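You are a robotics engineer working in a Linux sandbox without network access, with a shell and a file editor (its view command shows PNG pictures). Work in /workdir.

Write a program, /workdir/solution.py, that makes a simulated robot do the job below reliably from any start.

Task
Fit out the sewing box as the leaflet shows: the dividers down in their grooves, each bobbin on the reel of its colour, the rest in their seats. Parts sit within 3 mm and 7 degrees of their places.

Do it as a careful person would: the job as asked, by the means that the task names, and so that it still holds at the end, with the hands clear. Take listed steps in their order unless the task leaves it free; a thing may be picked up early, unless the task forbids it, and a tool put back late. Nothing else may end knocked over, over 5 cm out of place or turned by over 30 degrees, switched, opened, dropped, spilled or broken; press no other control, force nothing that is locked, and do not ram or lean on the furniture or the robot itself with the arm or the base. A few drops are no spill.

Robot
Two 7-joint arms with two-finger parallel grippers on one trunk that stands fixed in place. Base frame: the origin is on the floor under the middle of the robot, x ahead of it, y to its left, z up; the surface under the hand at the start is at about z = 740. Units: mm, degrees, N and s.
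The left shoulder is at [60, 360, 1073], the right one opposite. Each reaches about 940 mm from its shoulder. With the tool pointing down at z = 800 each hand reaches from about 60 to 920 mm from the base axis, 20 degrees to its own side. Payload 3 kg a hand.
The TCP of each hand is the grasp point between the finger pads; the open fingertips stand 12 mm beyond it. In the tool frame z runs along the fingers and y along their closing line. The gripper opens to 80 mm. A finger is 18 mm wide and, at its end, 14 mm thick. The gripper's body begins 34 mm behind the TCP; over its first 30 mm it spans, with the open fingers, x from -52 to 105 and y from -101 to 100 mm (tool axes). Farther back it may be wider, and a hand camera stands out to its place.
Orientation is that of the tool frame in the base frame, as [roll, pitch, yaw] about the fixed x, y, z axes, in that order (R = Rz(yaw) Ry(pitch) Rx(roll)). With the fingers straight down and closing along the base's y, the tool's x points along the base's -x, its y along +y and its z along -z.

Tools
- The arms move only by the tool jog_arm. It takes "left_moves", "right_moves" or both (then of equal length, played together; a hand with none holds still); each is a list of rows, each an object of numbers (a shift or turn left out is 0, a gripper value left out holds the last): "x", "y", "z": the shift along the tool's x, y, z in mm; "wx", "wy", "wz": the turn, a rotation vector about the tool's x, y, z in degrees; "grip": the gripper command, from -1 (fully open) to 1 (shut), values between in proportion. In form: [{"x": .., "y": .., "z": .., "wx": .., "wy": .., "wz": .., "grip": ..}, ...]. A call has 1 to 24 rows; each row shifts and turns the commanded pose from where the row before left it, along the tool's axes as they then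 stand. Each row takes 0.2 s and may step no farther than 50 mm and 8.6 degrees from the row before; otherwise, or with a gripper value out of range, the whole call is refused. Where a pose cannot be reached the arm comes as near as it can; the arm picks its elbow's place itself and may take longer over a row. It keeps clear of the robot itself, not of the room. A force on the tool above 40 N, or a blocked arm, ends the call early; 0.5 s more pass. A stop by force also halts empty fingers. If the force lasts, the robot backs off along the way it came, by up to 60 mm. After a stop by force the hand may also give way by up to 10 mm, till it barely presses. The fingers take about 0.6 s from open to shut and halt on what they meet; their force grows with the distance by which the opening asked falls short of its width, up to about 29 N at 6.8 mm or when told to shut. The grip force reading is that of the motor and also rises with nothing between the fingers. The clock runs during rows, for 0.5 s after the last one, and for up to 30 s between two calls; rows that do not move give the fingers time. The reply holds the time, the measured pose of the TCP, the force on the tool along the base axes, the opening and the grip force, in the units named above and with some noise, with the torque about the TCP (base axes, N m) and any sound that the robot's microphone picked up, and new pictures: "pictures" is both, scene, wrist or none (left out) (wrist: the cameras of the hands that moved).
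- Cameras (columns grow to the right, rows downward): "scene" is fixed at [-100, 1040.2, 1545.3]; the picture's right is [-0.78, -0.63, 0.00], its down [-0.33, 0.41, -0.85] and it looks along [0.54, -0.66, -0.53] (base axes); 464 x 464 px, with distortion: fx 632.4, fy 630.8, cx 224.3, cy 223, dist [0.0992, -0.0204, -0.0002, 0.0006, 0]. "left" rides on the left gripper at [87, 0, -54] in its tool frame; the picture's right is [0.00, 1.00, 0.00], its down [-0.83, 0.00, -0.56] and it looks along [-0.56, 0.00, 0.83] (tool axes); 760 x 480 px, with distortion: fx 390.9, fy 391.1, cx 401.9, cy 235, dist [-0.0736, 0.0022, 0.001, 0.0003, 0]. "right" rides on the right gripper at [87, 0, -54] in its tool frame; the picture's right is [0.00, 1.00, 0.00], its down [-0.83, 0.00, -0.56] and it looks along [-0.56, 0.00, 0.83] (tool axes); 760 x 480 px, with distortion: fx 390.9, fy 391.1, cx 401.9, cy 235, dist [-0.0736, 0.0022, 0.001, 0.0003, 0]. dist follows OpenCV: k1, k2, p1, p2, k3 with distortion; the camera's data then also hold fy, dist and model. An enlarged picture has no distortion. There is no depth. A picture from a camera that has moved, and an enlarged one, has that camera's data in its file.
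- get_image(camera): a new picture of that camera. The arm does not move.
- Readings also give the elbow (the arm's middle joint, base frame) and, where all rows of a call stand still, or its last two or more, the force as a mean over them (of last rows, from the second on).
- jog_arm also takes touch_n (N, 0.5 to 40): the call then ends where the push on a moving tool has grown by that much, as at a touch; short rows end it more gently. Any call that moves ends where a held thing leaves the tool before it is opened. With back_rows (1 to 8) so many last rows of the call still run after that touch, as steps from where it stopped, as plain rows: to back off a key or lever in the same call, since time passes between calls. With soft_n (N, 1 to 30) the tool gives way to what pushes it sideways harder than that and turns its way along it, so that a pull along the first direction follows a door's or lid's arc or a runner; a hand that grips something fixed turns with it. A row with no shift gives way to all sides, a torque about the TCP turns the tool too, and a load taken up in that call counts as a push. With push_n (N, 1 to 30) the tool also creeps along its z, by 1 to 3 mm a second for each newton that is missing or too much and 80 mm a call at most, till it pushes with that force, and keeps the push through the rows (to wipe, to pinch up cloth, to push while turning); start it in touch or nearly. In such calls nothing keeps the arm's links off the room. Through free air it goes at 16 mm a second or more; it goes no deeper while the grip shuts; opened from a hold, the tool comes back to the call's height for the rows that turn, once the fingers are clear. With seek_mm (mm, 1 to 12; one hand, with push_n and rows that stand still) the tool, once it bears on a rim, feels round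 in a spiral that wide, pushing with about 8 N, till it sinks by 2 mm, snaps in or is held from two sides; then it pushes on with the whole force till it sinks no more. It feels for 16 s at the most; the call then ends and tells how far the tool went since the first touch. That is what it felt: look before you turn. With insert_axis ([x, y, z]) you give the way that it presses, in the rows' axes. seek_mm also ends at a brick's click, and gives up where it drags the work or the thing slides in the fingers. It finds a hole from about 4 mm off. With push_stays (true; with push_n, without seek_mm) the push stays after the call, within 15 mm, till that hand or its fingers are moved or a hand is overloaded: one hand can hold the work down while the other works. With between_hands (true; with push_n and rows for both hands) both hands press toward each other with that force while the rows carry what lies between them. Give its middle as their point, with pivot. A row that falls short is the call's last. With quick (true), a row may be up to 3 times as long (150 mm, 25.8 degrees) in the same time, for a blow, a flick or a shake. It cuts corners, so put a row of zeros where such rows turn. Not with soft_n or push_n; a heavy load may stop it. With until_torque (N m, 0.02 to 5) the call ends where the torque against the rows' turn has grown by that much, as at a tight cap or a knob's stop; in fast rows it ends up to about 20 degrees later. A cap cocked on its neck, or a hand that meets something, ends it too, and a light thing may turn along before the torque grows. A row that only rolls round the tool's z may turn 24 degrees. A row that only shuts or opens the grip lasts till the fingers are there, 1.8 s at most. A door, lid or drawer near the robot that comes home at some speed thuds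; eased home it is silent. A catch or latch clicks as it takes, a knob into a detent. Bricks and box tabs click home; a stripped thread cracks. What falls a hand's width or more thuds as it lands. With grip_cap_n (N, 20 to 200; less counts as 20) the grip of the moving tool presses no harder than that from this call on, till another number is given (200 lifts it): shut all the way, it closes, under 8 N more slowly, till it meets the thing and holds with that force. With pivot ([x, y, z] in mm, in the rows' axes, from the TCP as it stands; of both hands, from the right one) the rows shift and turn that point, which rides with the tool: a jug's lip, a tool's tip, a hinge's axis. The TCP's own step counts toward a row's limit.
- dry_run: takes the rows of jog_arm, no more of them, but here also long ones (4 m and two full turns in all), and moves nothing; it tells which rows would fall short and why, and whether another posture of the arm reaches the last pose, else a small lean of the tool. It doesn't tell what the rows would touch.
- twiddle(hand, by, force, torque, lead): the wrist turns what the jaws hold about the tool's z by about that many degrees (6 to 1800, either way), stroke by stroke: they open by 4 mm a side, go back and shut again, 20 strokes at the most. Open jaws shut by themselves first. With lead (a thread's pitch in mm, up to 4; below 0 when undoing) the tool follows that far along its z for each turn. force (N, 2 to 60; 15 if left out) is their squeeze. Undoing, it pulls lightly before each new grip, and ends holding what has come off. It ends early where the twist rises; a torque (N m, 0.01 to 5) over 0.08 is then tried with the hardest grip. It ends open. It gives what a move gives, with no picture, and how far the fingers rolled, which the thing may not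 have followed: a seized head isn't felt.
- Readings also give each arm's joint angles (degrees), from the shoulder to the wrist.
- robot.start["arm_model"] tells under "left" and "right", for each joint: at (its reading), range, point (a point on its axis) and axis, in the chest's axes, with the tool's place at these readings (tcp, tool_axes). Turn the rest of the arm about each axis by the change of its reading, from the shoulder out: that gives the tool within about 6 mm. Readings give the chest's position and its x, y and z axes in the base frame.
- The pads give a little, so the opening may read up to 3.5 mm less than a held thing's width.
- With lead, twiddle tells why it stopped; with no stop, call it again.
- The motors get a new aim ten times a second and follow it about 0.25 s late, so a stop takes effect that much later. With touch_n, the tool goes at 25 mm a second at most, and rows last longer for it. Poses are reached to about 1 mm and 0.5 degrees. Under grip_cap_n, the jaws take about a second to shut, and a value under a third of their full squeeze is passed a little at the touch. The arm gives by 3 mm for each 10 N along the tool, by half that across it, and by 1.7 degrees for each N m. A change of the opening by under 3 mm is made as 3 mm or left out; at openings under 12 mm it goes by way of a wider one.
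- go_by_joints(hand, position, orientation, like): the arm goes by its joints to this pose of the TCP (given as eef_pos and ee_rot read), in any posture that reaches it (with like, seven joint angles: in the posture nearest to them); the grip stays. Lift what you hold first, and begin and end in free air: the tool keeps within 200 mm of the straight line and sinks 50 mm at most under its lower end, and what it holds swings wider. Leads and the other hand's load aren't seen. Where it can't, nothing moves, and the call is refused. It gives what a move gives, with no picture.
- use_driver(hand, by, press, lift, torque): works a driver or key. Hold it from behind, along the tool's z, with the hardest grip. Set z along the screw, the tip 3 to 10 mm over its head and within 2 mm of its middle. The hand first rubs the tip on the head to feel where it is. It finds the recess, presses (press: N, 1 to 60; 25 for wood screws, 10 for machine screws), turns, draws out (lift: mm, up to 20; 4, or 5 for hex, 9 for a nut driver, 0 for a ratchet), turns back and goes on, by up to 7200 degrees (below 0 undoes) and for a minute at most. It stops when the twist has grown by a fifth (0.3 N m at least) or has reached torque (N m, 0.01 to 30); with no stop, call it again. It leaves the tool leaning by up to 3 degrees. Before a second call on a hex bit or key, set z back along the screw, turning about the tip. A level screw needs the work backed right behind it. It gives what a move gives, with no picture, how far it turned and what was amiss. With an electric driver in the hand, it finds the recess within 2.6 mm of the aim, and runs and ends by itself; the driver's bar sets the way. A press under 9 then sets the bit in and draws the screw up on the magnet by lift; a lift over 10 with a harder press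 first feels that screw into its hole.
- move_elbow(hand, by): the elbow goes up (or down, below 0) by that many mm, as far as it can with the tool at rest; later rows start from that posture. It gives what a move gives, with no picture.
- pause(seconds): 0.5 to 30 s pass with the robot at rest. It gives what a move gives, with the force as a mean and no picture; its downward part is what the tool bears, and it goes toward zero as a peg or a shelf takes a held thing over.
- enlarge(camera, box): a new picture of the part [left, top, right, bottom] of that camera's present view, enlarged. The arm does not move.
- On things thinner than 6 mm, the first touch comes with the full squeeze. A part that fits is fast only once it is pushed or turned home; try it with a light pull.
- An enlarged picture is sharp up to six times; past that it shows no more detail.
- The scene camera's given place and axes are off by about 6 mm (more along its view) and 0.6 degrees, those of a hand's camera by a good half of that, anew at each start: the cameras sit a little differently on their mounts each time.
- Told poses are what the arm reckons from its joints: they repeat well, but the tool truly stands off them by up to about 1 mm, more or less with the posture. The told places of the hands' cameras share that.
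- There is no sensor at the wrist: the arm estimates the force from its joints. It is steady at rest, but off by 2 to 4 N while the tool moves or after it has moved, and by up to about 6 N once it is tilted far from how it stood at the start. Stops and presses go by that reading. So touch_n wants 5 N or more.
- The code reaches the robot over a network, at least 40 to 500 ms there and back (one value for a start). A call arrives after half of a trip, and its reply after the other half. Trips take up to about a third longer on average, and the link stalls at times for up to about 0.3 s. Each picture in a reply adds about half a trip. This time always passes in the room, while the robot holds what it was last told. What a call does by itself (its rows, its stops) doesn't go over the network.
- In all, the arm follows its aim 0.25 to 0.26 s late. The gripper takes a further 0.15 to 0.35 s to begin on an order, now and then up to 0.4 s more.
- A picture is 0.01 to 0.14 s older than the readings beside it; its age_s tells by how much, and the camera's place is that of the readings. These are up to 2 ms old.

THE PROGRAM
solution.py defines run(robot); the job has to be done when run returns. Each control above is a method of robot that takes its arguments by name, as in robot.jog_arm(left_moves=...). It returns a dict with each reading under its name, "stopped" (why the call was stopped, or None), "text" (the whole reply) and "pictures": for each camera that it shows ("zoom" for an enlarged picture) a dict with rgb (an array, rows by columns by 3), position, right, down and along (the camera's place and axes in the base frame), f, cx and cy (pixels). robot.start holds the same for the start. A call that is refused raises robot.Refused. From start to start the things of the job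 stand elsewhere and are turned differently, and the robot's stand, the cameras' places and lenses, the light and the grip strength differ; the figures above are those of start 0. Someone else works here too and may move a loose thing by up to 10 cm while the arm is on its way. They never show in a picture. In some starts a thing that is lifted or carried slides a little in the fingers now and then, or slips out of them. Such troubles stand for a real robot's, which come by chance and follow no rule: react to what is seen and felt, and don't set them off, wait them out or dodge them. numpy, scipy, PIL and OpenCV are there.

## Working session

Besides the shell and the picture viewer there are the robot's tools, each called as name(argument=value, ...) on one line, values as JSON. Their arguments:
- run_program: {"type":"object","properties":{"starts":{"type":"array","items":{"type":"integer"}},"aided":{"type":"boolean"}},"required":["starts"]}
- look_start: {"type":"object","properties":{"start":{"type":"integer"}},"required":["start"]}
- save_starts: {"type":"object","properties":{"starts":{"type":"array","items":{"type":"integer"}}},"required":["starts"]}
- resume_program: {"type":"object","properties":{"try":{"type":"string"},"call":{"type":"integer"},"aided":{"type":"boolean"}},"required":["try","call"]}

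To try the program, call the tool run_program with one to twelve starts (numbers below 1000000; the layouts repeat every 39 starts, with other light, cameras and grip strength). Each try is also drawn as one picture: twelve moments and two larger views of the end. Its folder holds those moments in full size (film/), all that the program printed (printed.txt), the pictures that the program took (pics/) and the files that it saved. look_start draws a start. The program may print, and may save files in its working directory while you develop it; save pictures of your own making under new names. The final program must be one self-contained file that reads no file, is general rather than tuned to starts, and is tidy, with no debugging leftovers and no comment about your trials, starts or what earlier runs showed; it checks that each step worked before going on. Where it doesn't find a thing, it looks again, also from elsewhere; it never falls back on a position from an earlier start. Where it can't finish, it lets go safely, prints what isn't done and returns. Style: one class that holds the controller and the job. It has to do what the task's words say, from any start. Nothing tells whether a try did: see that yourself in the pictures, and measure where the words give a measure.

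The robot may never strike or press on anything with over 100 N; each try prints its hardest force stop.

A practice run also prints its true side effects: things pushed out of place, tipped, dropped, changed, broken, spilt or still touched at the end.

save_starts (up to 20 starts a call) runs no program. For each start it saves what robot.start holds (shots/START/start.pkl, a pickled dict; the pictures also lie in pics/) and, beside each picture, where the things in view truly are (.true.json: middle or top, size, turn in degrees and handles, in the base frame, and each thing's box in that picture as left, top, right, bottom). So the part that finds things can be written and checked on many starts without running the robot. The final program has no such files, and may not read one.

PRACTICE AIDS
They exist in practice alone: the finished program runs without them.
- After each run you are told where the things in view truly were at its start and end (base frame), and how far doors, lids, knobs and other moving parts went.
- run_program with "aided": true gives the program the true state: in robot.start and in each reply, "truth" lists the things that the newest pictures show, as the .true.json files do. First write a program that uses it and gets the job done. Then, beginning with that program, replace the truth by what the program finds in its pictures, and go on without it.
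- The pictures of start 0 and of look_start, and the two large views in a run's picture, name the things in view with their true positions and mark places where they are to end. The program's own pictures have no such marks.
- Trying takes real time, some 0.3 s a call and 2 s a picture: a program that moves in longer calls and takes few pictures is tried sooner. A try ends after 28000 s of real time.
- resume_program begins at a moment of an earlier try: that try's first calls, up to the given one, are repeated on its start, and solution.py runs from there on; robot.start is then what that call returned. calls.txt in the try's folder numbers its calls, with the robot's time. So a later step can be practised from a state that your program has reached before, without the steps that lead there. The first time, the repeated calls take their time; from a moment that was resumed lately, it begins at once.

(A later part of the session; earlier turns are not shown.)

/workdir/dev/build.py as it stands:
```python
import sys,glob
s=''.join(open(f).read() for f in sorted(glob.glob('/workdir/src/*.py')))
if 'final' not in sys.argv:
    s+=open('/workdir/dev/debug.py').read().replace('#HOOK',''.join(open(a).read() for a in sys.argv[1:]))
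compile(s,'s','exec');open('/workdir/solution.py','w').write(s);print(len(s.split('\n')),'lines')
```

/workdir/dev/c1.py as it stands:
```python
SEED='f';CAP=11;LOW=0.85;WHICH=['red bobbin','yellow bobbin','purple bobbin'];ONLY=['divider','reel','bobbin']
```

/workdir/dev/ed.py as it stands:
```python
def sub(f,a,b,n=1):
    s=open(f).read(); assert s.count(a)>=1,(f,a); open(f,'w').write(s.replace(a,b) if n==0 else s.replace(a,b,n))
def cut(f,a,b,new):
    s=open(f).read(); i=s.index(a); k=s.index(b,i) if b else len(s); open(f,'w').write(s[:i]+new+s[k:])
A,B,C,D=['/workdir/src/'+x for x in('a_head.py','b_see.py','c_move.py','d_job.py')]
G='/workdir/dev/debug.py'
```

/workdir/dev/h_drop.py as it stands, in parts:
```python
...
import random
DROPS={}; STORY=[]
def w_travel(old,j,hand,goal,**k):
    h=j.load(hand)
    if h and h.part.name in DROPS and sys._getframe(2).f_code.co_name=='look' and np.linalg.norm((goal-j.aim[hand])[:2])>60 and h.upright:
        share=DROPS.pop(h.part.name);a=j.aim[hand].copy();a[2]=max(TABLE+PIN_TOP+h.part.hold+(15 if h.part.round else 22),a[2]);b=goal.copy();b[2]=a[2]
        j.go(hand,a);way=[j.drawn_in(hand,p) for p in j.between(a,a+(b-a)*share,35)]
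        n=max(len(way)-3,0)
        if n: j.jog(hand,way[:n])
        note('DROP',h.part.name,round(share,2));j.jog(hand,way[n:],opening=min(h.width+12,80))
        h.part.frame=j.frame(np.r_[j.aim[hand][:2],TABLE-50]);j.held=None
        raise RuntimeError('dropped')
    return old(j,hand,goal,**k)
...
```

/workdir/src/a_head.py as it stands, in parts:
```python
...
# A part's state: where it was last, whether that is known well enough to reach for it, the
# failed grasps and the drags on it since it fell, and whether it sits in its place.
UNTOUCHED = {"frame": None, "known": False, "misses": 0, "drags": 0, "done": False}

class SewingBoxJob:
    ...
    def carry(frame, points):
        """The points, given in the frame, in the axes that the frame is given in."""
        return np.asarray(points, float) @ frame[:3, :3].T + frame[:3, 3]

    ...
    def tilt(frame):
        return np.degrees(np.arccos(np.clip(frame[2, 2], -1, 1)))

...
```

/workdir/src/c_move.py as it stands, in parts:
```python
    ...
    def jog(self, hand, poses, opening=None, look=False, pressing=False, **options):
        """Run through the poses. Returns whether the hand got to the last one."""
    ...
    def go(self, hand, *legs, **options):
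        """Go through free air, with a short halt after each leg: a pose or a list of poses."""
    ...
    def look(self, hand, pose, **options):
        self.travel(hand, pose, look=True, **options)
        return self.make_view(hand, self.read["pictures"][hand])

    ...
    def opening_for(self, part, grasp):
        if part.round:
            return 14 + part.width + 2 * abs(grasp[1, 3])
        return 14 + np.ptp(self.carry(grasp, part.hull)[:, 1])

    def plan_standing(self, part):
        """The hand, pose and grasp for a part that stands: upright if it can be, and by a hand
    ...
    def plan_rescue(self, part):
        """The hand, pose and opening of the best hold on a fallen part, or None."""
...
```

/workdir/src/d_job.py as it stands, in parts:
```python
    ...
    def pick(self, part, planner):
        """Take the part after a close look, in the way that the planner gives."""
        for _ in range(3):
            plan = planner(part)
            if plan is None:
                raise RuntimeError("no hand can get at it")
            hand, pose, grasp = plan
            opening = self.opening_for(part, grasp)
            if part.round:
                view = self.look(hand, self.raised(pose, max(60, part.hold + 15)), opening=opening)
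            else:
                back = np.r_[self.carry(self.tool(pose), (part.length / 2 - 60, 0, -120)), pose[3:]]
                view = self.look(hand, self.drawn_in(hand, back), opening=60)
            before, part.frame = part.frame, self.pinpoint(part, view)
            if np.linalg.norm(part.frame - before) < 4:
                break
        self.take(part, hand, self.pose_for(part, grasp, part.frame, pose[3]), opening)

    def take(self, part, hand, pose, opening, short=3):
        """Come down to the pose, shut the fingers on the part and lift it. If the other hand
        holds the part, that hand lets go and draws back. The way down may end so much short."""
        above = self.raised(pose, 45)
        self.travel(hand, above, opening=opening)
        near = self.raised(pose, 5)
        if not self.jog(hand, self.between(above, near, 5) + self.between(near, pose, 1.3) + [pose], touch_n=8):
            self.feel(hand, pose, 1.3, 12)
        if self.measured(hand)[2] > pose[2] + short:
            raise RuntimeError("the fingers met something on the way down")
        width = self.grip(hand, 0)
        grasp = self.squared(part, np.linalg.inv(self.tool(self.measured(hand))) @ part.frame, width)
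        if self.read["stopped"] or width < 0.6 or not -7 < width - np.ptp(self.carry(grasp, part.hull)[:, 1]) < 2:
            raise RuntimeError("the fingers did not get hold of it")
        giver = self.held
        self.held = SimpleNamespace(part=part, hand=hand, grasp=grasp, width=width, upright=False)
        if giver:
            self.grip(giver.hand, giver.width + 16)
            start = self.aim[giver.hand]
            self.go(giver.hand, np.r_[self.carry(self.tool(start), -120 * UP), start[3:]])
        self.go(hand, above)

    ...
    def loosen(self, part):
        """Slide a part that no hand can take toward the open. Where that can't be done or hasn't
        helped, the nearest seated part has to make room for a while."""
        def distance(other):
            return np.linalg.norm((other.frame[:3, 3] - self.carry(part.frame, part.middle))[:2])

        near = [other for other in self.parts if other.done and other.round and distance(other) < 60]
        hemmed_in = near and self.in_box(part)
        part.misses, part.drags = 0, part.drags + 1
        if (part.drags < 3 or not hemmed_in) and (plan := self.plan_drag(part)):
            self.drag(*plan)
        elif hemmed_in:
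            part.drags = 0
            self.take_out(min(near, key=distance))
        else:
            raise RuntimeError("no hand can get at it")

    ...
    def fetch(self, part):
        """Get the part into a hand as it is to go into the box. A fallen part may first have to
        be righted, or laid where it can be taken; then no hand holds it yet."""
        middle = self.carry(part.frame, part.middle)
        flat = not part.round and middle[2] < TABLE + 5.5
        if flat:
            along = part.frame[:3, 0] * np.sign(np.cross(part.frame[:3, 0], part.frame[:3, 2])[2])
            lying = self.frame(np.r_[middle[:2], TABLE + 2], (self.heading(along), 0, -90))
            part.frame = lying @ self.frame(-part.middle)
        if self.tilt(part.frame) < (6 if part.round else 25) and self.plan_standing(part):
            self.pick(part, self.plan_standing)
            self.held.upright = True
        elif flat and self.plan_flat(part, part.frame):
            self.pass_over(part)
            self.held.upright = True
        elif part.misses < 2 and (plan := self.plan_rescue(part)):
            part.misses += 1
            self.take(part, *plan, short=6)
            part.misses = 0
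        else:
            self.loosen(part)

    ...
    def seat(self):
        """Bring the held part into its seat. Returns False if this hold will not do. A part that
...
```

```bash
cd /workdir && grep -n "align pinpoint" runs/041_start36/log.txt | tail -5; grep -n -A22 "DROP purple" runs/041_start36/log.txt | cut -c1-200 | head -50; cat dev/m.py
```

```text
799:      align pinpoint [-0.45 -0.06  0.    0.    0.    0.  ] 0.15
836:      align pinpoint [-0.26 -0.12  0.    0.    0.    0.  ] 0.45
873:      align pinpoint [ 1.08 -0.77  0.    0.    0.    0.  ] 0.28
910:      align pinpoint [-0.4   0.02  0.    0.    0.    0.  ] 0.27
951:      align pinpoint [-0.98  0.03  0.    0.    0.    0.  ] 0.27
536:    DROP purple bobbin 0.87
537-#276 t920.9 l n3  p[628.8, 211.7, 837.4] r[-180.0, 0.1, 163.7] F[0.9, -0.4, -0.6] T[0.11, -0.08, 0.1] w31.4  
538-#277 t922.3 l n1  p[628.7, 212.1, 837.9] r[-180.0, 0.1, 163.7] F[0.7, -1.0, -0.5] T[0.11, 0.02, 0.06] w37.7  
539-#278 t924.0 l n4  p[629.2, 212.0, 907.7] r[-180.0, 0.1, 163.7] F[0.3, -1.2, -2.1] T[0.17, -0.06, 0.05] w37.7  
540-#279 t928.3 l n15  p[459.6, 125.7, 1013.8] r[179.9, -10.1, -131.5] F[-0.8, 1.0, -2.1] T[-0.09, -0.08, 0.07] w79.9  
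541-#280 t932.4 l n15  p[440.5, 211.2, 1013.5] r[180.0, -10.0, 158.5] F[0.3, 0.1, -0.8] T[0.11, -0.1, -0.03] w79.9  
542-#281 t936.4 l n15  p[515.0, 259.4, 1013.5] r[-180.0, -10.2, 88.7] F[0.9, -1.2, -2.4] T[0.13, -0.05, 0.14] w79.9  
543-      align find_box [-1.37 -0.09  0.    0.    0.    0.56] 0.81
544-      align check_box [-0.    0.02  0.    0.    0.   -0.  ] 0.81
545-#282 t943.8 l n24  p[588.0, 155.3, 995.5] r[179.9, -9.6, -124.7] F[-1.3, -0.2, -2.8] T[0.05, -0.25, 0.18] w79.9  
546-#283 t947.8 l n15  p[562.3, 230.1, 995.1] r[-179.8, -10.0, 165.4] F[-0.4, -1.2, -1.6] T[0.23, -0.04, -0.05] w79.9  
547-#284 t951.9 l n15  p[624.0, 280.1, 994.7] r[-179.7, -9.8, 95.3] F[-1.0, -0.1, -2.3] T[0.01, -0.16, 0.04] w79.9  
548-      align refine [-2.16  0.31  0.    0.    0.    0.  ] 0.67
549-      align refine [-0.7   0.6  -0.42  3.81 -1.75 -0.75] 0.44
550-      align refine [-0.39 -0.55 -2.73  0.    0.    0.  ] 0.66
551-      align refine [-1.08 -0.18 -2.34 -0.   -0.    8.11] 0.46
552-      align refine [ 0.09  0.22 -1.43  3.45 -2.9  -0.09] 0.45
553-      align refine [-0.94 -0.82 -0.91  0.    0.    0.  ] 0.66
554-      align refine [ 1.07 -0.76 -3.62  0.   -0.   -3.24] 0.41
555-      align refine [-0.63 -1.24 -3.48  0.35  8.77 -0.01] 0.52
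556-      align refine [-1.8  -1.44 -1.52  0.    0.    0.  ] 0.66
557-      align refine [-0.46 -0.81 -1.77 -0.   -0.   -3.3 ] 0.45
558-#285 t960.8 l n23  p[645.4, 121.5, 913.3] r[179.8, -10.0, -129.7] F[0.2, 1.2, -0.1] T[-0.12, -0.03, 0.24] w79.9  
import sys,pickle,cv2,numpy as np
from PIL import Image, ImageDraw
d='/workdir/runs/'+sys.argv[1];cols=int(sys.argv[2]);w=int(sys.argv[3]);ks=sys.argv[4:];h=w*480//760
im=Image.new('RGB',(w*cols,h*((len(ks)+cols-1)//cols)))
for i,k in enumerate(ks):
    a=Image.fromarray(cv2.imdecode(pickle.load(open(f'{d}/v{int(k):03d}.pkl','rb'))[1]['rgb'],1)).rotate(180).resize((w,h),Image.LANCZOS)
    ImageDraw.Draw(a).text((3,3),k,fill=(255,255,0));im.paste(a,(w*(i%cols),h*(i//cols)))
im.save('/workdir/pics/a.png')
```

```bash
cd /workdir && grep -B1 "align pinpoint" runs/041_start36/log.txt | grep '^#' | tail -11 | cut -c1-90; python3 dev/m.py 041_start36 3 500 $(grep -B1 "align pinpoint" runs/041_start36/log.txt | grep '^#' | tail -6 | cut -d' ' -f1 | tr -d '#')
```

```text
#288 t978.0 l n18  p[665.9, 145.2, 815.6] r[-179.8, -10.1, -175.0] F[-1.4, -0.7, -1.2] T[0
#300 t1035.6 l n18  p[665.5, 144.5, 815.2] r[180.0, -9.8, -174.9] F[-0.5, -0.9, -0.9] T[0.
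#312 t1093.3 l n18  p[666.2, 144.5, 815.6] r[179.8, -10.2, -175.2] F[0.1, -0.3, -0.8] T[-0
#327 t1161.2 l n18  p[665.7, 144.4, 815.4] r[179.8, -9.9, -174.8] F[0.9, 0.2, -0.1] T[-0.0
#339 t1218.2 l n18  p[665.3, 144.0, 816.3] r[179.9, -10.2, -175.1] F[0.1, -0.7, -0.1] T[0.
#351 t1275.9 l n18  p[666.1, 144.8, 816.2] r[180.0, -9.7, -175.0] F[-0.4, -0.3, 0.4] T[0.0
#363 t1335.0 l n18  p[665.9, 145.0, 816.0] r[179.8, -10.1, -175.0] F[0.4, 1.0, -1.5] T[-0.
#375 t1392.7 l n18  p[665.3, 144.6, 815.7] r[179.7, -10.1, -175.0] F[1.5, 0.1, 0.0] T[0.09
#387 t1451.3 l n18  p[666.1, 144.1, 815.5] r[179.9, -10.0, -174.9] F[-1.3, 0.0, 0.6] T[-0.
#399 t1508.5 l n18  p[666.3, 144.5, 815.6] r[179.9, -9.9, -174.9] F[-1.0, -0.3, -0.7] T[0.
#414 t1576.0 l n18  p[666.2, 144.4, 815.8] r[-180.0, -9.6, -174.9] F[-0.4, 0.0, -0.6] T[0.
```

View /workdir/pics/a.png

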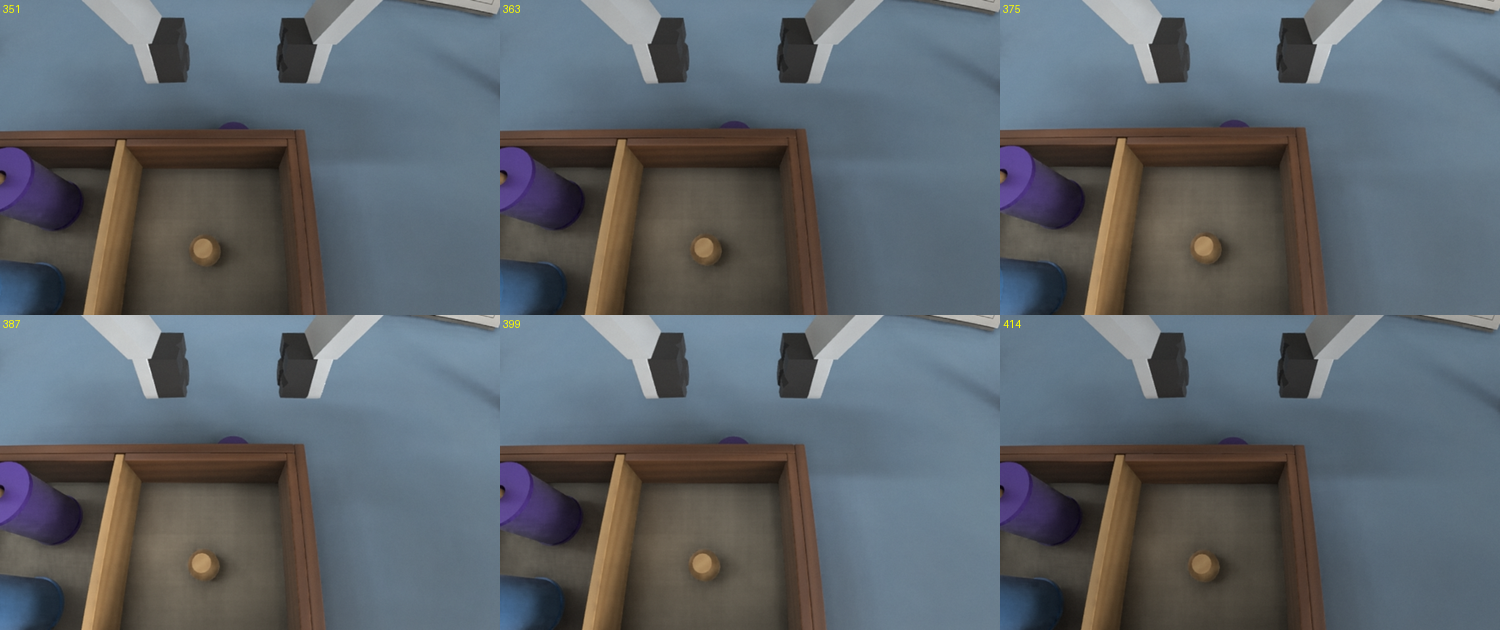

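```bash
cd /workdir && PYTHONPATH=dev python3 - <<'E'
from ed import *
sub(D,'''        """Take the part after a close look, in the way that the planner gives."""
''','''        """Take the part after a close look, in the way that the planner gives. As something may
        hide it from there, every third try goes by where it has just been found again."""
''')
sub(D,'''            opening = self.opening_for(part, grasp)
            if part.round:
                view = self.look(''','''            opening = self.opening_for(part, grasp)
            if part.tries % 3 == 0 and not self.held:
                break
            if part.round:
                view = self.look(''')
sub(D,'''        giver = self.held
''','''        giver, part.tries = self.held, 0
''')
sub(D,'''        if self.tilt(part.frame) < (6 if part.round else 25) and self.plan_standing(part):
''','''        part.tries += 1
        standing = self.tilt(part.frame) < 6 and part.tries < 7 if part.round else self.tilt(part.frame) < 25
        if standing and self.plan_standing(part):
''')
sub(D,'''        elif part.misses < 2 and (plan := self.plan_rescue(part)):
            part.misses += 1
            self.take(part, *plan, short=6)
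            part.misses = 0
''','''        elif part.tries < 3 and (plan := self.plan_rescue(part)):
            self.take(part, *plan, short=6)
''')
sub(D,"part.misses, part.drags = 0, part.drags + 1","part.tries, part.drags = 0, part.drags + 1")
sub(A,'''# failed grasps and the drags on it since it fell, and whether it sits in its place.
UNTOUCHED = {"frame": None, "known": False, "misses": 0,''','''# tries to take it and to drag it free, and whether it sits in its place.
UNTOUCHED = {"frame": None, "known": False, "tries": 0,''')
E
grep -n "misses" src/*.py | grep -v "misses(" ; echo "SEED='g';CAP=11;LOW=0.88;WHICH=['red bobbin','yellow bobbin','green bobbin','blue bobbin','purple bobbin'];ONLY=['divider','reel','bobbin']" > dev/c1.py; python3 dev/build.py dev/h_drop.py dev/c1.py
```

```text
1859 lines
```

```bash
cd /workdir && python3 - <<'E'
s=open('dev/h_drop.py').read()
s=s.replace("        j.go(hand,a);way=","        if SPOT:\n            r=random.Random(h.part.name+SEED+str(goal.round()));y=r.uniform(12,66)*np.sign(h.part.seat[1,3]);x=np.clip(h.part.seat[0,3]+r.uniform(-35,35),-120,120);b[:2]+=(j.carry(j.box,(x,y,0))-(j.box@h.part.seat)[:3,3])[:2];share=1\n        j.go(hand,a);way=")
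s=s.replace("        if n: j.jog(hand,way[:n])","        if SPOT: j.go(hand,way);way=way[-1:]*2;n=0\n        if n: j.jog(hand,way[:n])")
s=s.replace("DROPS={}; STORY=[]","DROPS={}; STORY=[]; SPOT=False")
open('dev/h_drop.py','w').write(s)
E
echo "SEED='g';CAP=11;LOW=0.88;SPOT=True;WHICH=['red bobbin','green bobbin','blue bobbin','thimble'];ONLY=['divider','reel','bobbin','thimble']" > dev/c1.py; python3 dev/build.py dev/h_drop.py dev/c1.py
```

```text
1862 lines
```

run_program(starts=[36,1,6,11,22,29], aided=true)

```text
start 36: the program ran to its end; ended at 1949 s after 474 calls; force stops 0; side effects: none; picture: runs/042_start36/film.png
truly, at the start (base frame, mm): sewing box middle [511.0, 183.0, 774.0], turned 5.0 degrees; long divider middle [735.0, 452.0, 759.0], turned -19.0 degrees; short divider middle [723.0, 418.0, 759.0], turned -19.0 degrees; short divider middle [712.0, 383.0, 759.0], turned -19.0 degrees; red cotton reel middle [569.0, -131.0, 760.0], turned 174.0 degrees; red bobbin middle [767.0, 170.0, 746.0], turned -150.0 degrees; yellow cotton reel middle [792.0, -156.0, 760.0], turned -2.0 degrees; yellow bobbin middle [782.0, -270.0, 746.0], turned -12.0 degrees; green cotton reel middle [547.0, -70.0, 760.0], turned -121.0 degrees; green bobbin middle [870.0, -141.0, 746.0], turned -49.0 degrees; blue cotton reel middle [677.0, -86.0, 760.0], turned -179.0 degrees; blue bobbin middle [645.0, -203.0, 746.0], turned 83.0 degrees; purple cotton reel middle [645.0, -38.0, 760.0], turned 155.0 degrees; purple bobbin middle [712.0, 78.0, 746.0], turned 126.0 degrees; needle tube middle [728.0, -66.0, 772.0], turned -9.0 degrees; round tape measure middle [567.0, -230.0, 750.0], turned -35.0 degrees
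truly, at the end (base frame, mm): sewing box middle [511.0, 184.0, 774.0], turned 5.0 degrees; long divider middle [511.0, 184.0, 765.0], turned 5.0 degrees; short divider middle [466.0, 180.0, 765.0], turned -85.0 degrees; short divider middle [556.0, 188.0, 765.0], turned -85.0 degrees; red cotton reel middle [399.0, 214.0, 772.0], turned 173.0 degrees; red bobbin middle [399.0, 213.0, 798.0], turned -21.0 degrees; yellow cotton reel middle [440.0, 217.0, 772.0], turned 2.0 degrees; yellow bobbin middle [440.0, 218.0, 798.0], turned 38.0 degrees; green cotton reel middle [488.0, 223.0, 772.0], turned -136.0 degrees; green bobbin middle [502.0, 209.0, 762.0], turned -131.0 degrees; blue cotton reel middle [576.0, 230.0, 772.0], turned -179.0 degrees; blue bobbin middle [645.0, -203.0, 746.0], turned 83.0 degrees; purple cotton reel middle [615.0, 233.0, 772.0], turned -180.0 degrees; purple bobbin middle [712.0, 78.0, 746.0], turned 126.0 degrees; needle tube middle [728.0, -66.0, 772.0], turned -9.0 degrees; round tape measure middle [567.0, -230.0, 750.0], turned -35.0 degrees
#130 red bobbin ok 120 @-81,59,22/89 the fingers did not get ho @-79,60,22/90 drag @-86,62,21/90 the fingers met something  @-86,62,22/90 the fingers met something  @-86,62,21/90 drag @-83,65,22/90 sd @-56,149,5/0
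#263 green bobbin FAIL 211 it was not found it was not found it was not found it was not found it was not found it was not found it was not found it was not found @-7,25,21/89 drag it was not found it was not found

start 1: the program ran to its end; ended at 1544 s after 439 calls; force stops 0; side effects: none; picture: runs/042_start1/film.png
truly, at the start (base frame, mm): sewing box middle [481.0, 147.0, 774.0], turned 135.0 degrees; long divider middle [642.0, 419.0, 759.0], turned 17.0 degrees; short divider middle [653.0, 385.0, 759.0], turned 17.0 degrees; short divider middle [663.0, 350.0, 759.0], turned 17.0 degrees; red cotton reel middle [779.0, -217.0, 760.0], turned 47.0 degrees; red bobbin middle [732.0, 7.0, 746.0], turned 70.0 degrees; yellow cotton reel middle [591.0, -44.0, 760.0], turned 90.0 degrees; yellow bobbin middle [567.0, -100.0, 746.0], turned -61.0 degrees; green cotton reel middle [563.0, -277.0, 760.0], turned 117.0 degrees; green bobbin middle [347.0, -47.0, 746.0], turned 34.0 degrees; blue cotton reel middle [714.0, 205.0, 760.0], turned -114.0 degrees; blue bobbin middle [691.0, -4.0, 746.0], turned 17.0 degrees; purple cotton reel middle [625.0, -184.0, 760.0], turned -22.0 degrees; purple bobbin middle [710.0, 79.0, 746.0], turned 58.0 degrees; needle tube middle [545.0, -53.0, 772.0], turned 46.0 degrees; round tape measure middle [485.0, -226.0, 750.0], turned -85.0 degrees
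truly, at the end (base frame, mm): sewing box middle [482.0, 146.0, 774.0], turned 135.0 degrees; long divider middle [482.0, 146.0, 765.0], turned -45.0 degrees; short divider middle [514.0, 115.0, 765.0], turned -135.0 degrees; short divider middle [451.0, 178.0, 765.0], turned -135.0 degrees; red cotton reel middle [532.0, 40.0, 772.0], turned 3.0 degrees; red bobbin middle [532.0, 41.0, 798.0], turned 121.0 degrees; yellow cotton reel middle [503.0, 70.0, 772.0], turned 44.0 degrees; yellow bobbin middle [503.0, 70.0, 798.0], turned 0.0 degrees; green cotton reel middle [468.0, 104.0, 772.0], turned -133.0 degrees; green bobbin middle [468.0, 103.0, 798.0], turned -138.0 degrees; blue cotton reel middle [406.0, 166.0, 772.0], turned -134.0 degrees; blue bobbin middle [375.0, 167.0, 758.0], turned 47.0 degrees; purple cotton reel middle [376.0, 195.0, 772.0], turned 78.0 degrees; purple bobbin middle [710.0, 79.0, 746.0], turned 58.0 degrees; needle tube middle [545.0, -53.0, 772.0], turned 46.0 degrees; round tape measure middle [485.0, -226.0, 750.0], turned -85.0 degrees
#142 red bobbin ok 52 @-92,65,17/0 sd @-59,146,5/0
#204 green bobbin ok 45 @-31,138,5/0 it is not where it was @50,157,5/0
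#249 blue bobbin FAIL 190 @90,64,18/0 drag @79,61,17/0 drag it was not found it was not found it was not found it was not found it was not found it was not found it was not found it was not found it was not found

start 6: the program ran to its end; ended at 1735 s after 359 calls; force stops 0; side effects: none; picture: runs/042_start6/film.png
truly, at the start (base frame, mm): sewing box middle [683.0, 180.0, 774.0], turned -177.0 degrees; long divider middle [623.0, 438.0, 759.0], turned -23.0 degrees; short divider middle [609.0, 405.0, 759.0], turned -23.0 degrees; short divider middle [595.0, 372.0, 759.0], turned -23.0 degrees; red cotton reel middle [473.0, 110.0, 760.0], turned 59.0 degrees; red bobbin middle [808.0, -196.0, 746.0], turned -179.0 degrees; yellow cotton reel middle [863.0, 122.0, 760.0], turned -122.0 degrees; yellow bobbin middle [592.0, -83.0, 746.0], turned 50.0 degrees; green cotton reel middle [812.0, -279.0, 760.0], turned -161.0 degrees; green bobbin middle [642.0, -70.0, 746.0], turned 116.0 degrees; blue cotton reel middle [906.0, -163.0, 760.0], turned -55.0 degrees; blue bobbin middle [793.0, -72.0, 746.0], turned 167.0 degrees; purple cotton reel middle [491.0, -249.0, 760.0], turned -130.0 degrees; purple bobbin middle [737.0, -6.0, 746.0], turned 127.0 degrees; needle tube middle [736.0, -236.0, 772.0], turned 39.0 degrees; round tape measure middle [454.0, -183.0, 750.0], turned -111.0 degrees
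truly, at the end (base frame, mm): sewing box middle [684.0, 180.0, 774.0], turned -177.0 degrees; long divider middle [684.0, 180.0, 765.0], turned 3.0 degrees; short divider middle [730.0, 182.0, 765.0], turned -87.0 degrees; short divider middle [640.0, 178.0, 765.0], turned -87.0 degrees; red cotton reel middle [795.0, 147.0, 772.0], turned 46.0 degrees; red bobbin middle [764.0, 123.0, 758.0], turned 108.0 degrees; yellow cotton reel middle [754.0, 144.0, 772.0], turned 60.0 degrees; yellow bobbin middle [592.0, -83.0, 746.0], turned 50.0 degrees; green cotton reel middle [706.0, 141.0, 772.0], turned 79.0 degrees; green bobbin middle [642.0, -70.0, 746.0], turned 116.0 degrees; blue cotton reel middle [619.0, 137.0, 772.0], turned -65.0 degrees; blue bobbin middle [793.0, -72.0, 746.0], turned 167.0 degrees; purple cotton reel middle [578.0, 134.0, 772.0], turned -125.0 degrees; purple bobbin middle [737.0, -6.0, 746.0], turned 127.0 degrees; needle tube middle [736.0, -236.0, 772.0], turned 39.0 degrees; round tape measure middle [454.0, -183.0, 750.0], turned -111.0 degrees
#58 second short divider ok 24 SLID short [ 0.2 -0.1  2.9] 
#137 red bobbin FAIL 222 sd @-118,61,17/0 drag @-216,197,30/90 no hand can get at it @-215,197,28/0 no hand can get at it @-215,197,28/0 no hand can get at it @-214,196,29/0 no hand can get at it @-216,197,28/0 no hand can get at it @-214,196,28/0 no hand can get at it @-215,196,28/0 no hand can get at it @-215,197,28/0 no hand can get at it @-215,197,2

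start 11: the program ran to its end; ended at 3152 s after 694 calls; force stops 0; side effects: none; picture: runs/042_start11/film.png
truly, at the start (base frame, mm): sewing box middle [522.0, 308.0, 774.0], turned -8.0 degrees; long divider middle [575.0, 526.0, 759.0], turned -8.0 degrees; short divider middle [570.0, 490.0, 759.0], turned -8.0 degrees; short divider middle [565.0, 455.0, 759.0], turned -8.0 degrees; red cotton reel middle [699.0, 89.0, 760.0], turned -174.0 degrees; red bobbin middle [535.0, 51.0, 746.0], turned 3.0 degrees; yellow cotton reel middle [765.0, -148.0, 760.0], turned 41.0 degrees; yellow bobbin middle [695.0, -184.0, 746.0], turned -78.0 degrees; green cotton reel middle [538.0, 6.0, 760.0], turned -146.0 degrees; green bobbin middle [684.0, 171.0, 746.0], turned 24.0 degrees; blue cotton reel middle [631.0, -57.0, 760.0], turned 133.0 degrees; blue bobbin middle [527.0, 107.0, 746.0], turned 145.0 degrees; purple cotton reel middle [474.0, -4.0, 760.0], turned 73.0 degrees; purple bobbin middle [753.0, 26.0, 746.0], turned -135.0 degrees; needle tube middle [755.0, 88.0, 772.0], turned 8.0 degrees; round tape measure middle [602.0, 51.0, 750.0], turned -127.0 degrees
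truly, at the end (base frame, mm): sewing box middle [524.0, 308.0, 774.0], turned -8.0 degrees; long divider middle [524.0, 308.0, 765.0], turned -8.0 degrees; short divider middle [480.0, 314.0, 765.0], turned 82.0 degrees; short divider middle [569.0, 302.0, 765.0], turned 82.0 degrees; red cotton reel middle [422.0, 362.0, 772.0], turned -144.0 degrees; red bobbin middle [422.0, 363.0, 798.0], turned 22.0 degrees; yellow cotton reel middle [463.0, 357.0, 772.0], turned 72.0 degrees; yellow bobbin middle [463.0, 357.0, 798.0], turned 107.0 degrees; green cotton reel middle [510.0, 350.0, 772.0], turned -110.0 degrees; green bobbin middle [511.0, 350.0, 798.0], turned 119.0 degrees; blue cotton reel middle [598.0, 338.0, 772.0], turned 167.0 degrees; blue bobbin middle [597.0, 338.0, 798.0], turned -166.0 degrees; purple cotton reel middle [638.0, 332.0, 772.0], turned 108.0 degrees; purple bobbin middle [637.0, 332.0, 798.0], turned 165.0 degrees; needle tube middle [755.0, 88.0, 772.0], turned 8.0 degrees; round tape measure middle [602.0, 51.0, 750.0], turned -127.0 degrees
#86 yellow reel ok 38 sd it is not where it was @205,-367,20/0
#155 red bobbin ok 30 @-64,173,5/0
#197 green bobbin ok 84 @-11,15,20/90 the fingers met something  @-10,15,20/90 sd @-3,-149,8/90 sd @-3,-154,5/0
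#281 blue bobbin ok 65 box moved [-2. -1.  0.] @17,17,16/0 drag @5,15,16/0 sd @15,-146,5/0
#359 thimble FAIL 335 it was not found it was not found it was not found @67,-58,24/0 it is not where it was it was not found it was not found it was not found it was not found it was not found it was not found it was not found

start 22: the program ran to its end; ended at 1449 s after 410 calls; force stops 0; side effects: none; picture: runs/042_start22/film.png
truly, at the start (base frame, mm): sewing box middle [573.0, 141.0, 774.0], turned -90.0 degrees; long divider middle [583.0, 401.0, 759.0], turned 18.0 degrees; short divider middle [594.0, 367.0, 759.0], turned 18.0 degrees; short divider middle [605.0, 333.0, 759.0], turned 18.0 degrees; red cotton reel middle [517.0, -76.0, 760.0], turned 172.0 degrees; red bobbin middle [862.0, -250.0, 746.0], turned -137.0 degrees; yellow cotton reel middle [673.0, -181.0, 760.0], turned 15.0 degrees; yellow bobbin middle [754.0, -137.0, 746.0], turned -21.0 degrees; green cotton reel middle [763.0, 64.0, 760.0], turned -91.0 degrees; green bobbin middle [410.0, 185.0, 746.0], turned 116.0 degrees; blue cotton reel middle [756.0, 140.0, 760.0], turned -120.0 degrees; blue bobbin middle [791.0, -190.0, 746.0], turned 14.0 degrees; purple cotton reel middle [613.0, -43.0, 760.0], turned -74.0 degrees; purple bobbin middle [641.0, -104.0, 746.0], turned 90.0 degrees; needle tube middle [612.0, -139.0, 772.0], turned 3.0 degrees; round tape measure middle [611.0, -234.0, 750.0], turned -157.0 degrees
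truly, at the end (base frame, mm): sewing box middle [573.0, 141.0, 774.0], turned -90.0 degrees; long divider middle [573.0, 141.0, 765.0], turned -90.0 degrees; short divider middle [573.0, 186.0, 765.0], turned 0.0 degrees; short divider middle [574.0, 96.0, 765.0], turned -180.0 degrees; red cotton reel middle [613.0, 250.0, 772.0], turned 137.0 degrees; red bobbin middle [612.0, 251.0, 798.0], turned 129.0 degrees; yellow cotton reel middle [613.0, 210.0, 772.0], turned 65.0 degrees; yellow bobbin middle [613.0, 210.0, 798.0], turned 4.0 degrees; green cotton reel middle [613.0, 162.0, 772.0], turned -143.0 degrees; green bobbin middle [612.0, 162.0, 798.0], turned 101.0 degrees; blue cotton reel middle [614.0, 74.0, 772.0], turned -175.0 degrees; blue bobbin middle [614.0, 73.0, 798.0], turned 107.0 degrees; purple cotton reel middle [614.0, 32.0, 772.0], turned -30.0 degrees; purple bobbin middle [614.0, 33.0, 798.0], turned 121.0 degrees; needle tube middle [612.0, -139.0, 772.0], turned 3.0 degrees; round tape measure middle [611.0, -234.0, 750.0], turned -157.0 degrees
#58 second short divider ok 23 SLID short [ 6.7 -0.4 -0.6]  SLID short [ 6.8  0.  -0.3] 
#136 red bobbin ok 68 @-105,12,17/0 drag @-82,19,17/0 sd @-57,146,5/0 sits False red bobbin leave
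#215 green bobbin ok 32 @10,40,33/0
#247 blue bobbin ok 104 @28,62,17/0 drag @4,61,17/0 the fingers met something  @4,61,17/0 the fingers met something  @4,61,17/0 drag @-7,62,17/0 sd @-56,147,5/0
#362 thimble ok 48 @108,-28,23/0 sd @80,-153,11/0

start 29: the program ran to its end; ended at 2036 s after 580 calls; force stops 0; side effects: none; picture: runs/042_start29/film.png
truly, at the start (base frame, mm): sewing box middle [702.0, 126.0, 774.0], turned -105.0 degrees; long divider middle [591.0, 420.0, 759.0], turned -26.0 degrees; short divider middle [576.0, 388.0, 759.0], turned -26.0 degrees; short divider middle [560.0, 356.0, 759.0], turned -26.0 degrees; red cotton reel middle [613.0, -329.0, 760.0], turned 137.0 degrees; red bobbin middle [809.0, -210.0, 746.0], turned -54.0 degrees; yellow cotton reel middle [595.0, -275.0, 760.0], turned 152.0 degrees; yellow bobbin middle [714.0, -72.0, 746.0], turned -1.0 degrees; green cotton reel middle [517.0, 205.0, 760.0], turned -147.0 degrees; green bobbin middle [669.0, -96.0, 746.0], turned -160.0 degrees; blue cotton reel middle [493.0, -10.0, 760.0], turned 45.0 degrees; blue bobbin middle [594.0, -168.0, 746.0], turned -6.0 degrees; purple cotton reel middle [550.0, 107.0, 760.0], turned 111.0 degrees; purple bobbin middle [617.0, -124.0, 746.0], turned -104.0 degrees; needle tube middle [762.0, -112.0, 772.0], turned -73.0 degrees; round tape measure middle [461.0, -306.0, 750.0], turned -97.0 degrees
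truly, at the end (base frame, mm): sewing box middle [703.0, 125.0, 774.0], turned -105.0 degrees; long divider middle [703.0, 125.0, 765.0], turned -105.0 degrees; short divider middle [714.0, 169.0, 765.0], turned -15.0 degrees; short divider middle [691.0, 82.0, 765.0], turned -15.0 degrees; red cotton reel middle [770.0, 220.0, 772.0], turned -33.0 degrees; red bobbin middle [771.0, 220.0, 798.0], turned -68.0 degrees; yellow cotton reel middle [759.0, 180.0, 772.0], turned -57.0 degrees; yellow bobbin middle [759.0, 181.0, 798.0], turned 9.0 degrees; green cotton reel middle [747.0, 135.0, 772.0], turned 143.0 degrees; green bobbin middle [747.0, 134.0, 798.0], turned 104.0 degrees; blue cotton reel middle [723.0, 49.0, 772.0], turned 70.0 degrees; blue bobbin middle [724.0, 49.0, 798.0], turned -96.0 degrees; purple cotton reel middle [713.0, 9.0, 772.0], turned 46.0 degrees; purple bobbin middle [713.0, 10.0, 798.0], turned -99.0 degrees; needle tube middle [762.0, -112.0, 772.0], turned -73.0 degrees; round tape measure middle [461.0, -306.0, 750.0], turned -97.0 degrees
#37 first short divider ok 19 SLID short [-5.6 -0.4 -0.3]  SLID short [-5.   0.3 -0.5] 
#75 red reel ok 23 sd
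#98 yellow reel ok 41 sd the fingers did not get ho @439,-76,20/0
#171 red bobbin ok 215 sd @-72,16,21/89 drag @-75,13,21/89 drag @-74,13,21/89 take_out sd @-74,13,21/90 drag @-76,13,21/90 drag @-77,16,21/90 take_out sd @-77,16,21/90 drag @-87,22,21/90 sd @-236,-9,9/90 sd @-206,-15,5/0
#386 yellow bobbin ok 24 sd
#410 green bobbin ok 55 @-44,46,43/0 it is not where it was @-45,46,43/0 it is not where it was @-45,46,43/0
#465 blue bobbin ok 54 @26,99,5/0 it is not where it was @26,99,5/0 it is not where it was @26,99,5/0
#530 thimble ok 50 @101,-63,23/0 sd @191,-74,11/0
```

```bash
cd /workdir; for r in 36 1 6 11; do echo == $r; awk '/DROP/{d=$0;s=""} {if(/DROP/)n=0; if(/^#/)last=$1; if(/DROP|found|drag|take /) s=s" | "last" "$0} END{print s}' runs/042_start$r/log.txt | tr -s ' ' | cut -c1-900; done; cat dev/t38.py
```

```text
== 36
 | #272 DROP green bobbin 1 | #430 found green bobbin [502. 208. 762.] tilt 90 true [502.0, 208.0, 762.0] 90 | #430 drag
== 1
 | #257 DROP blue bobbin 1 | #270 found blue bobbin [373. 164. 758.] tilt 0 true [373.0, 164.0, 758.0] 0 | #270 drag | #284 found blue bobbin [383. 158. 757.] tilt 0 true [383.0, 158.0, 758.0] 0 | #284 drag
== 6
 | #155 DROP red bobbin 1 | #167 found red bobbin [807. 124. 757.] tilt 0 true [806.0, 125.0, 758.0] 0 | #167 drag | #198 found red bobbin [911. -5. 771.] tilt 90 true [764.0, 123.0, 758.0] 0 | #219 found red bobbin [911. -5. 769.] tilt 0 true [764.0, 123.0, 758.0] 0 | #237 found red bobbin [911. -5. 769.] tilt 0 true [764.0, 123.0, 758.0] 0 | #255 found red bobbin [909. -5. 770.] tilt 0 true [764.0, 123.0, 758.0] 0 | #273 found red bobbin [911. -5. 768.] tilt 0 true [764.0, 123.0, 758.0] 0 | #291 found red bobbin [910. -5. 769.] tilt 0 true [764.0, 123.0, 758.0] 0 | #314 found red bobbin [911. -5. 768.] tilt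 0 true [764.0, 123.0, 758.0] 0 | #332 found red bobbin [910. -5. 769.] tilt 0 true [764.0, 123.0, 758.0] 0 | #353 found red bobbin [911. -5. 769.] tilt 0 true [764.0, 123.0, 758.0] 0
== 11
 | #368 DROP thimble 1 | #478 found thimble [584. 240. 764.] tilt 0
from off import *
run=sys.argv[1];name=sys.argv[2];ims=[]
for a in sys.argv[3:]:
    ks=[int(a)+i for i in range(3)]
    j,v=loadv(run,ks[0]);vs=[v]+[loadv(run,k,j)[1] for k in ks[1:]];p=j.P[name]
    c=j.cleared_for(p,vs);r=j.find_round(p,c);f=j.find_fallen_round(p,c)
    for tag,(ag,fr) in(('stand',r),('fallen',f)):
        if fr is not None: print(a,tag,round(ag,2),'like',round(j.likeness(p,fr,c),2),j.carry(np.linalg.inv(j.box),j.carry(fr,p.middle)),round(j.tilt(fr)))
    spot=j.carry(j.box,eval(os.environ['AT'])) if (os:=__import__('os')).environ.get('AT') else j.carry(f[1],p.middle)
    for v,cv in zip(vs,c):
        u=j.project(v,spot[None])[0];e=epts(j,p,v,f[1]) if f[1] is not None else spot[None]
        ims.append(over(j,v,e,280,centre=u,half=45));w=SimpleNamespace(**{**vars(v),'rgb':PAL[cv.labels]});ims.append(over(j,w,e,280,centre=u,half=45))
sheet(ims,6)
```

```bash
cd /workdir/dev && AT="(-7,25,22)" python3 t38.py 042_start36 "green bobbin" $(ls ../runs/042_start36 | grep '^v' | tr -d 'v.pkl' | awk '$1>272' | sed -n '4p') && cp ../pics/a.png ../pics/b.png;  AT="(90,61,18)" python3 t38.py 042_start1 "blue bobbin" $(ls ../runs/042_start1 | grep '^v' | tr -d 'v.pkl' | awk '$1>284' | sed -n '4p') && cp ../pics/a.png ../pics/c.png; AT="(-77,61,18)" python3 t38.py 042_start6 "red bobbin" $(ls ../runs/042_start6 | grep '^v' | tr -d 'v.pkl' | awk '$1>167' | sed -n '4p') && cp ../pics/a.png ../pics/d.png; AT="(67,-58,24)" python3 t38.py 042_start11 "thimble" $(ls ../runs/042_start11 | grep '^v' | tr -d 'v.pkl' |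 awk '$1>368' | sed -n '4p'); python3 -c "
import cv2,numpy as np
cv2.imwrite('../pics/a.png',np.vstack([cv2.imread(f'../pics/{k}.png') for k in 'bcda']))"
```

```text
281 stand 0.55 like 0.18 [-1.12 28.43  5.85] 0
281 fallen 1.03 like 0.42 [-7.15 25.92 22.47] 90
293 stand 0.46 like 0.15 [88.2  65.05  5.85] 0
293 fallen 0.82 like 0.18 [90.98 60.93 18.41] 0
176 stand 0.72 like 0.35 [-80.81  63.62   5.85] 0
176 fallen 1.29 like 0.62 [-76.33  61.08  17.9 ] 0
377 stand 0.79 like 0.47 [ 69.89 -56.23  11.6 ] 0
377 fallen 1.53 like 0.66 [ 66.32 -59.33  23.02] 0
```

View /workdir/pics/a.png

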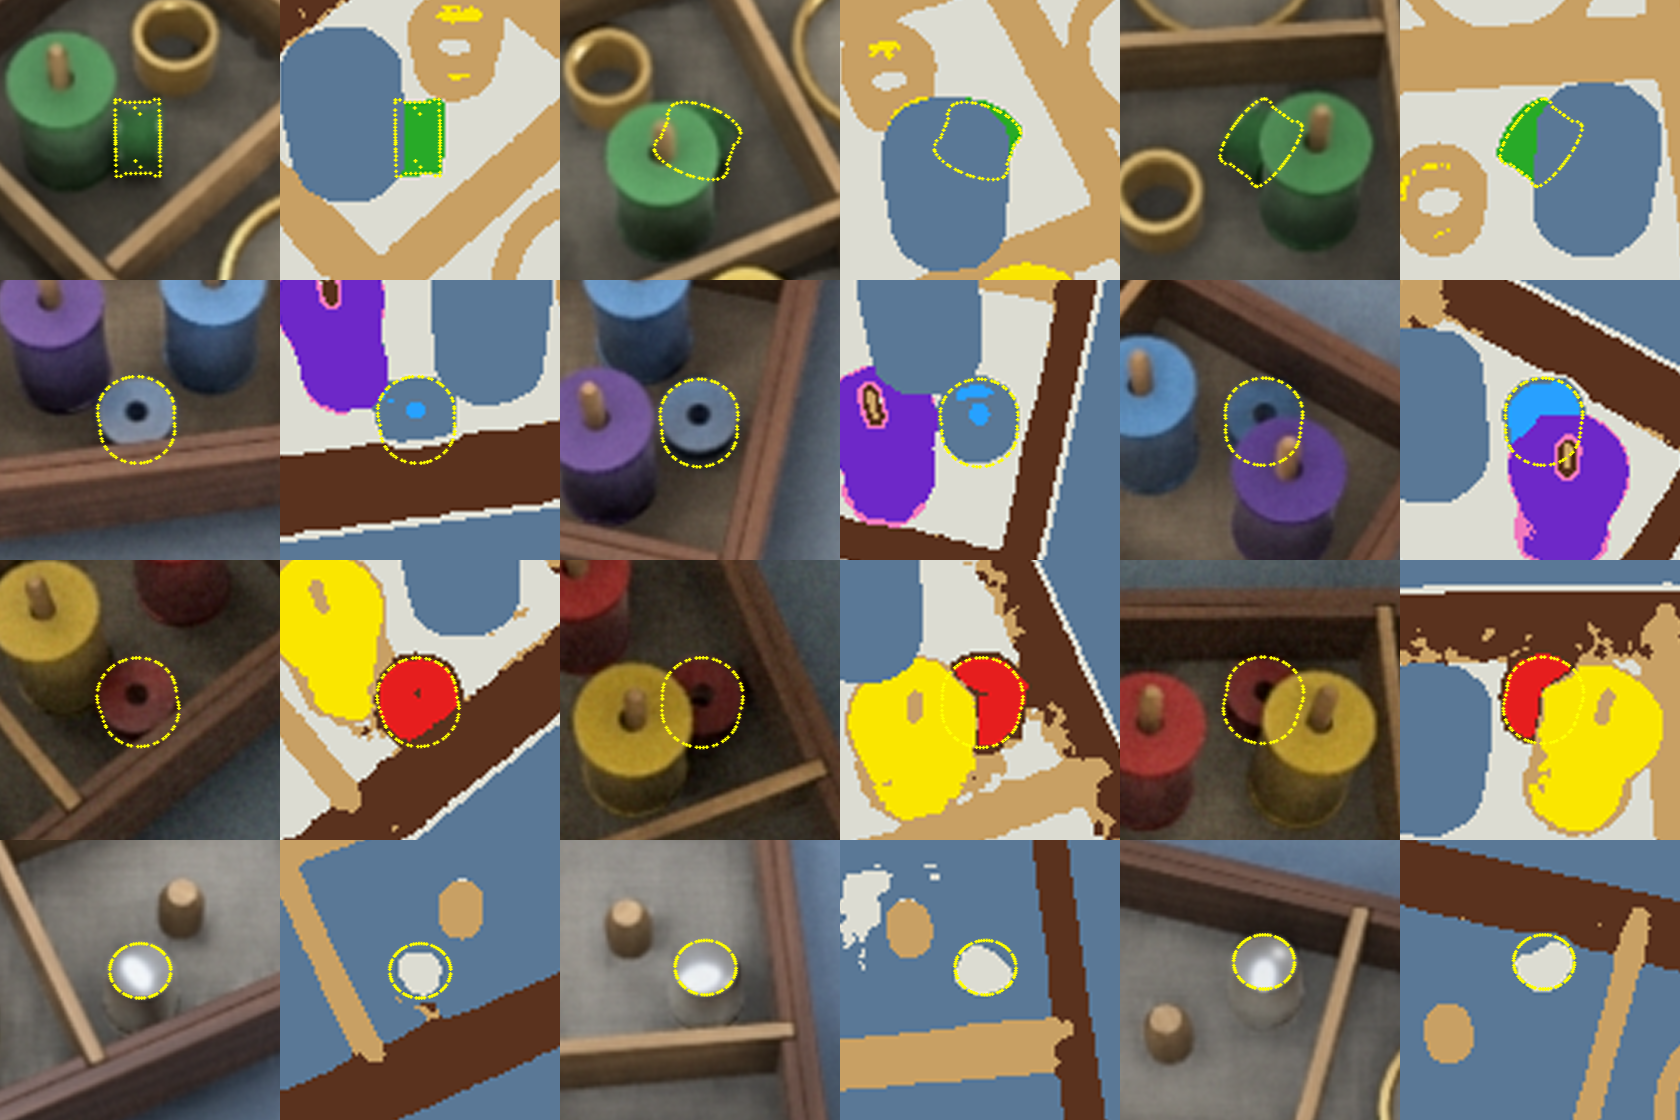

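```bash
cd /workdir/dev && AT="(-7,25,22)" python3 t38.py 042_start36 "green bobbin" 284 && cp ../pics/a.png ../pics/b.png;  AT="(-77,61,18)" python3 t38.py 042_start6 "red bobbin" 179 && cp ../pics/a.png ../pics/d.png; AT="(67,-58,24)" python3 t38.py 042_start11 "thimble" 380 383; python3 -c "
import cv2,numpy as np
cv2.imwrite('../pics/a.png',np.vstack([cv2.imread(f'../pics/{k}.png') for k in 'bda']))"; ls ../runs/042_start11 | grep '^v' | tr -d 'v.pkl' | awk '$1>368' | head -30 | tr '\n' ' '; grep -n -A40 "DROP thimble" ../runs/042_start11/log.txt | grep '#' | cut -c1-100
```

```text
284 stand 0.69 like 0.43 [-102.43 -231.8     5.85] 0
284 fallen 0.86 like 0.5 [-102.23 -230.67   11.23] 45
179 stand 0.59 like 0.33 [-80.62  64.41   5.85] 0
179 fallen 1.37 like 0.67 [-212.43  195.71   32.61] 90
380 stand 0.79 like 0.41 [ 71.68 -58.44  11.6 ] 0
380 fallen 1.55 like 0.82 [248.6  -20.54  62.58] 90
383 stand 0.62 like 0.3 [ 61.12 -59.22  11.6 ] 0
383 fallen 1.48 like 0.51 [ 66.02 -59.63  22.47] 0
374 375 376 377 378 379 380 381 382 383 384 385 386 387 388 389 390 391 392 393 394 398 399 400 401 402 403 404 406 407 707-#369 t1343.3 r n2  p[582.2, 240.6, 842.2] r[-179.9, -9.9, 47.5] F[1.1, -1.3, 1.0] T[0.12, 0.19, 
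708-#370 t1345.1 r n1  p[582.2, 240.6, 842.2] r[-179.9, -9.9, 47.5] F[1.3, -1.4, 0.9] T[0.14, 0.18, 
709-#371 t1347.0 r n4  p[581.7, 240.5, 911.5] r[-179.9, -9.9, 47.5] F[2.5, 0.9, 0.3] T[-0.26, 0.1, 0
710-#372 t1353.1 r n24  p[444.2, -260.6, 1017.2] r[179.9, -2.5, -125.0] F[0.0, 0.0, 0.4] T[-0.02, 0.
711-#373 t1356.3 r n11  p[400.3, -419.1, 1050.3] r[-180.0, 0.2, -180.0] F[0.9, -0.6, -0.2] T[-0.09, 
712-#374 t1361.1 l n15  p[492.5, 236.7, 1008.6] r[179.8, -10.0, -116.6] F[-0.3, 0.2, 0.0] T[0.0, 0.0
713-#375 t1365.4 l n15  p[447.3, 311.8, 1008.6] r[-179.9, -9.8, 173.4] F[0.5, -1.2, -0.6] T[0.0, -0.
714-#376 t1369.6 l n15  p[501.8, 378.9, 1008.5] r[-179.9, -9.8, 103.4] F[0.8, -1.2, 0.2] T[0.05, 0.1
717-#377 t1377.9 l n22  p[548.1, 182.3, 990.6] r[-179.8, -9.7, -122.8] F[-0.2, -0.5, -1.2] T[-0.09, 
718-#378 t1382.2 l n15  p[515.6, 251.8, 990.5] r[-179.8, -9.8, 167.0] F[0.0, -2.4, -0.4] T[0.24, 0.0
719-#379 t1386.5 l n15  p[570.1, 306.6, 990.0] r[180.0, -9.9, 97.2] F[-1.0, -1.7, 0.1] T[0.09, -0.08
734-#380 t1400.5 l n23  p[568.9, 212.8, 909.0] r[179.9, -9.8, -123.0] F[-0.2, 0.3, -0.6] T[0.03, -0.
735-#381 t1405.0 l n15  p[553.0, 242.1, 909.3] r[180.0, -9.6, 166.9] F[0.8, -0.2, -0.4] T[-0.14, 0.0
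736-#382 t1409.3 l n15  p[575.8, 267.4, 908.6] r[179.8, -9.5, 97.0] F[-0.6, -1.3, 1.0] T[0.1, -0.06,
```

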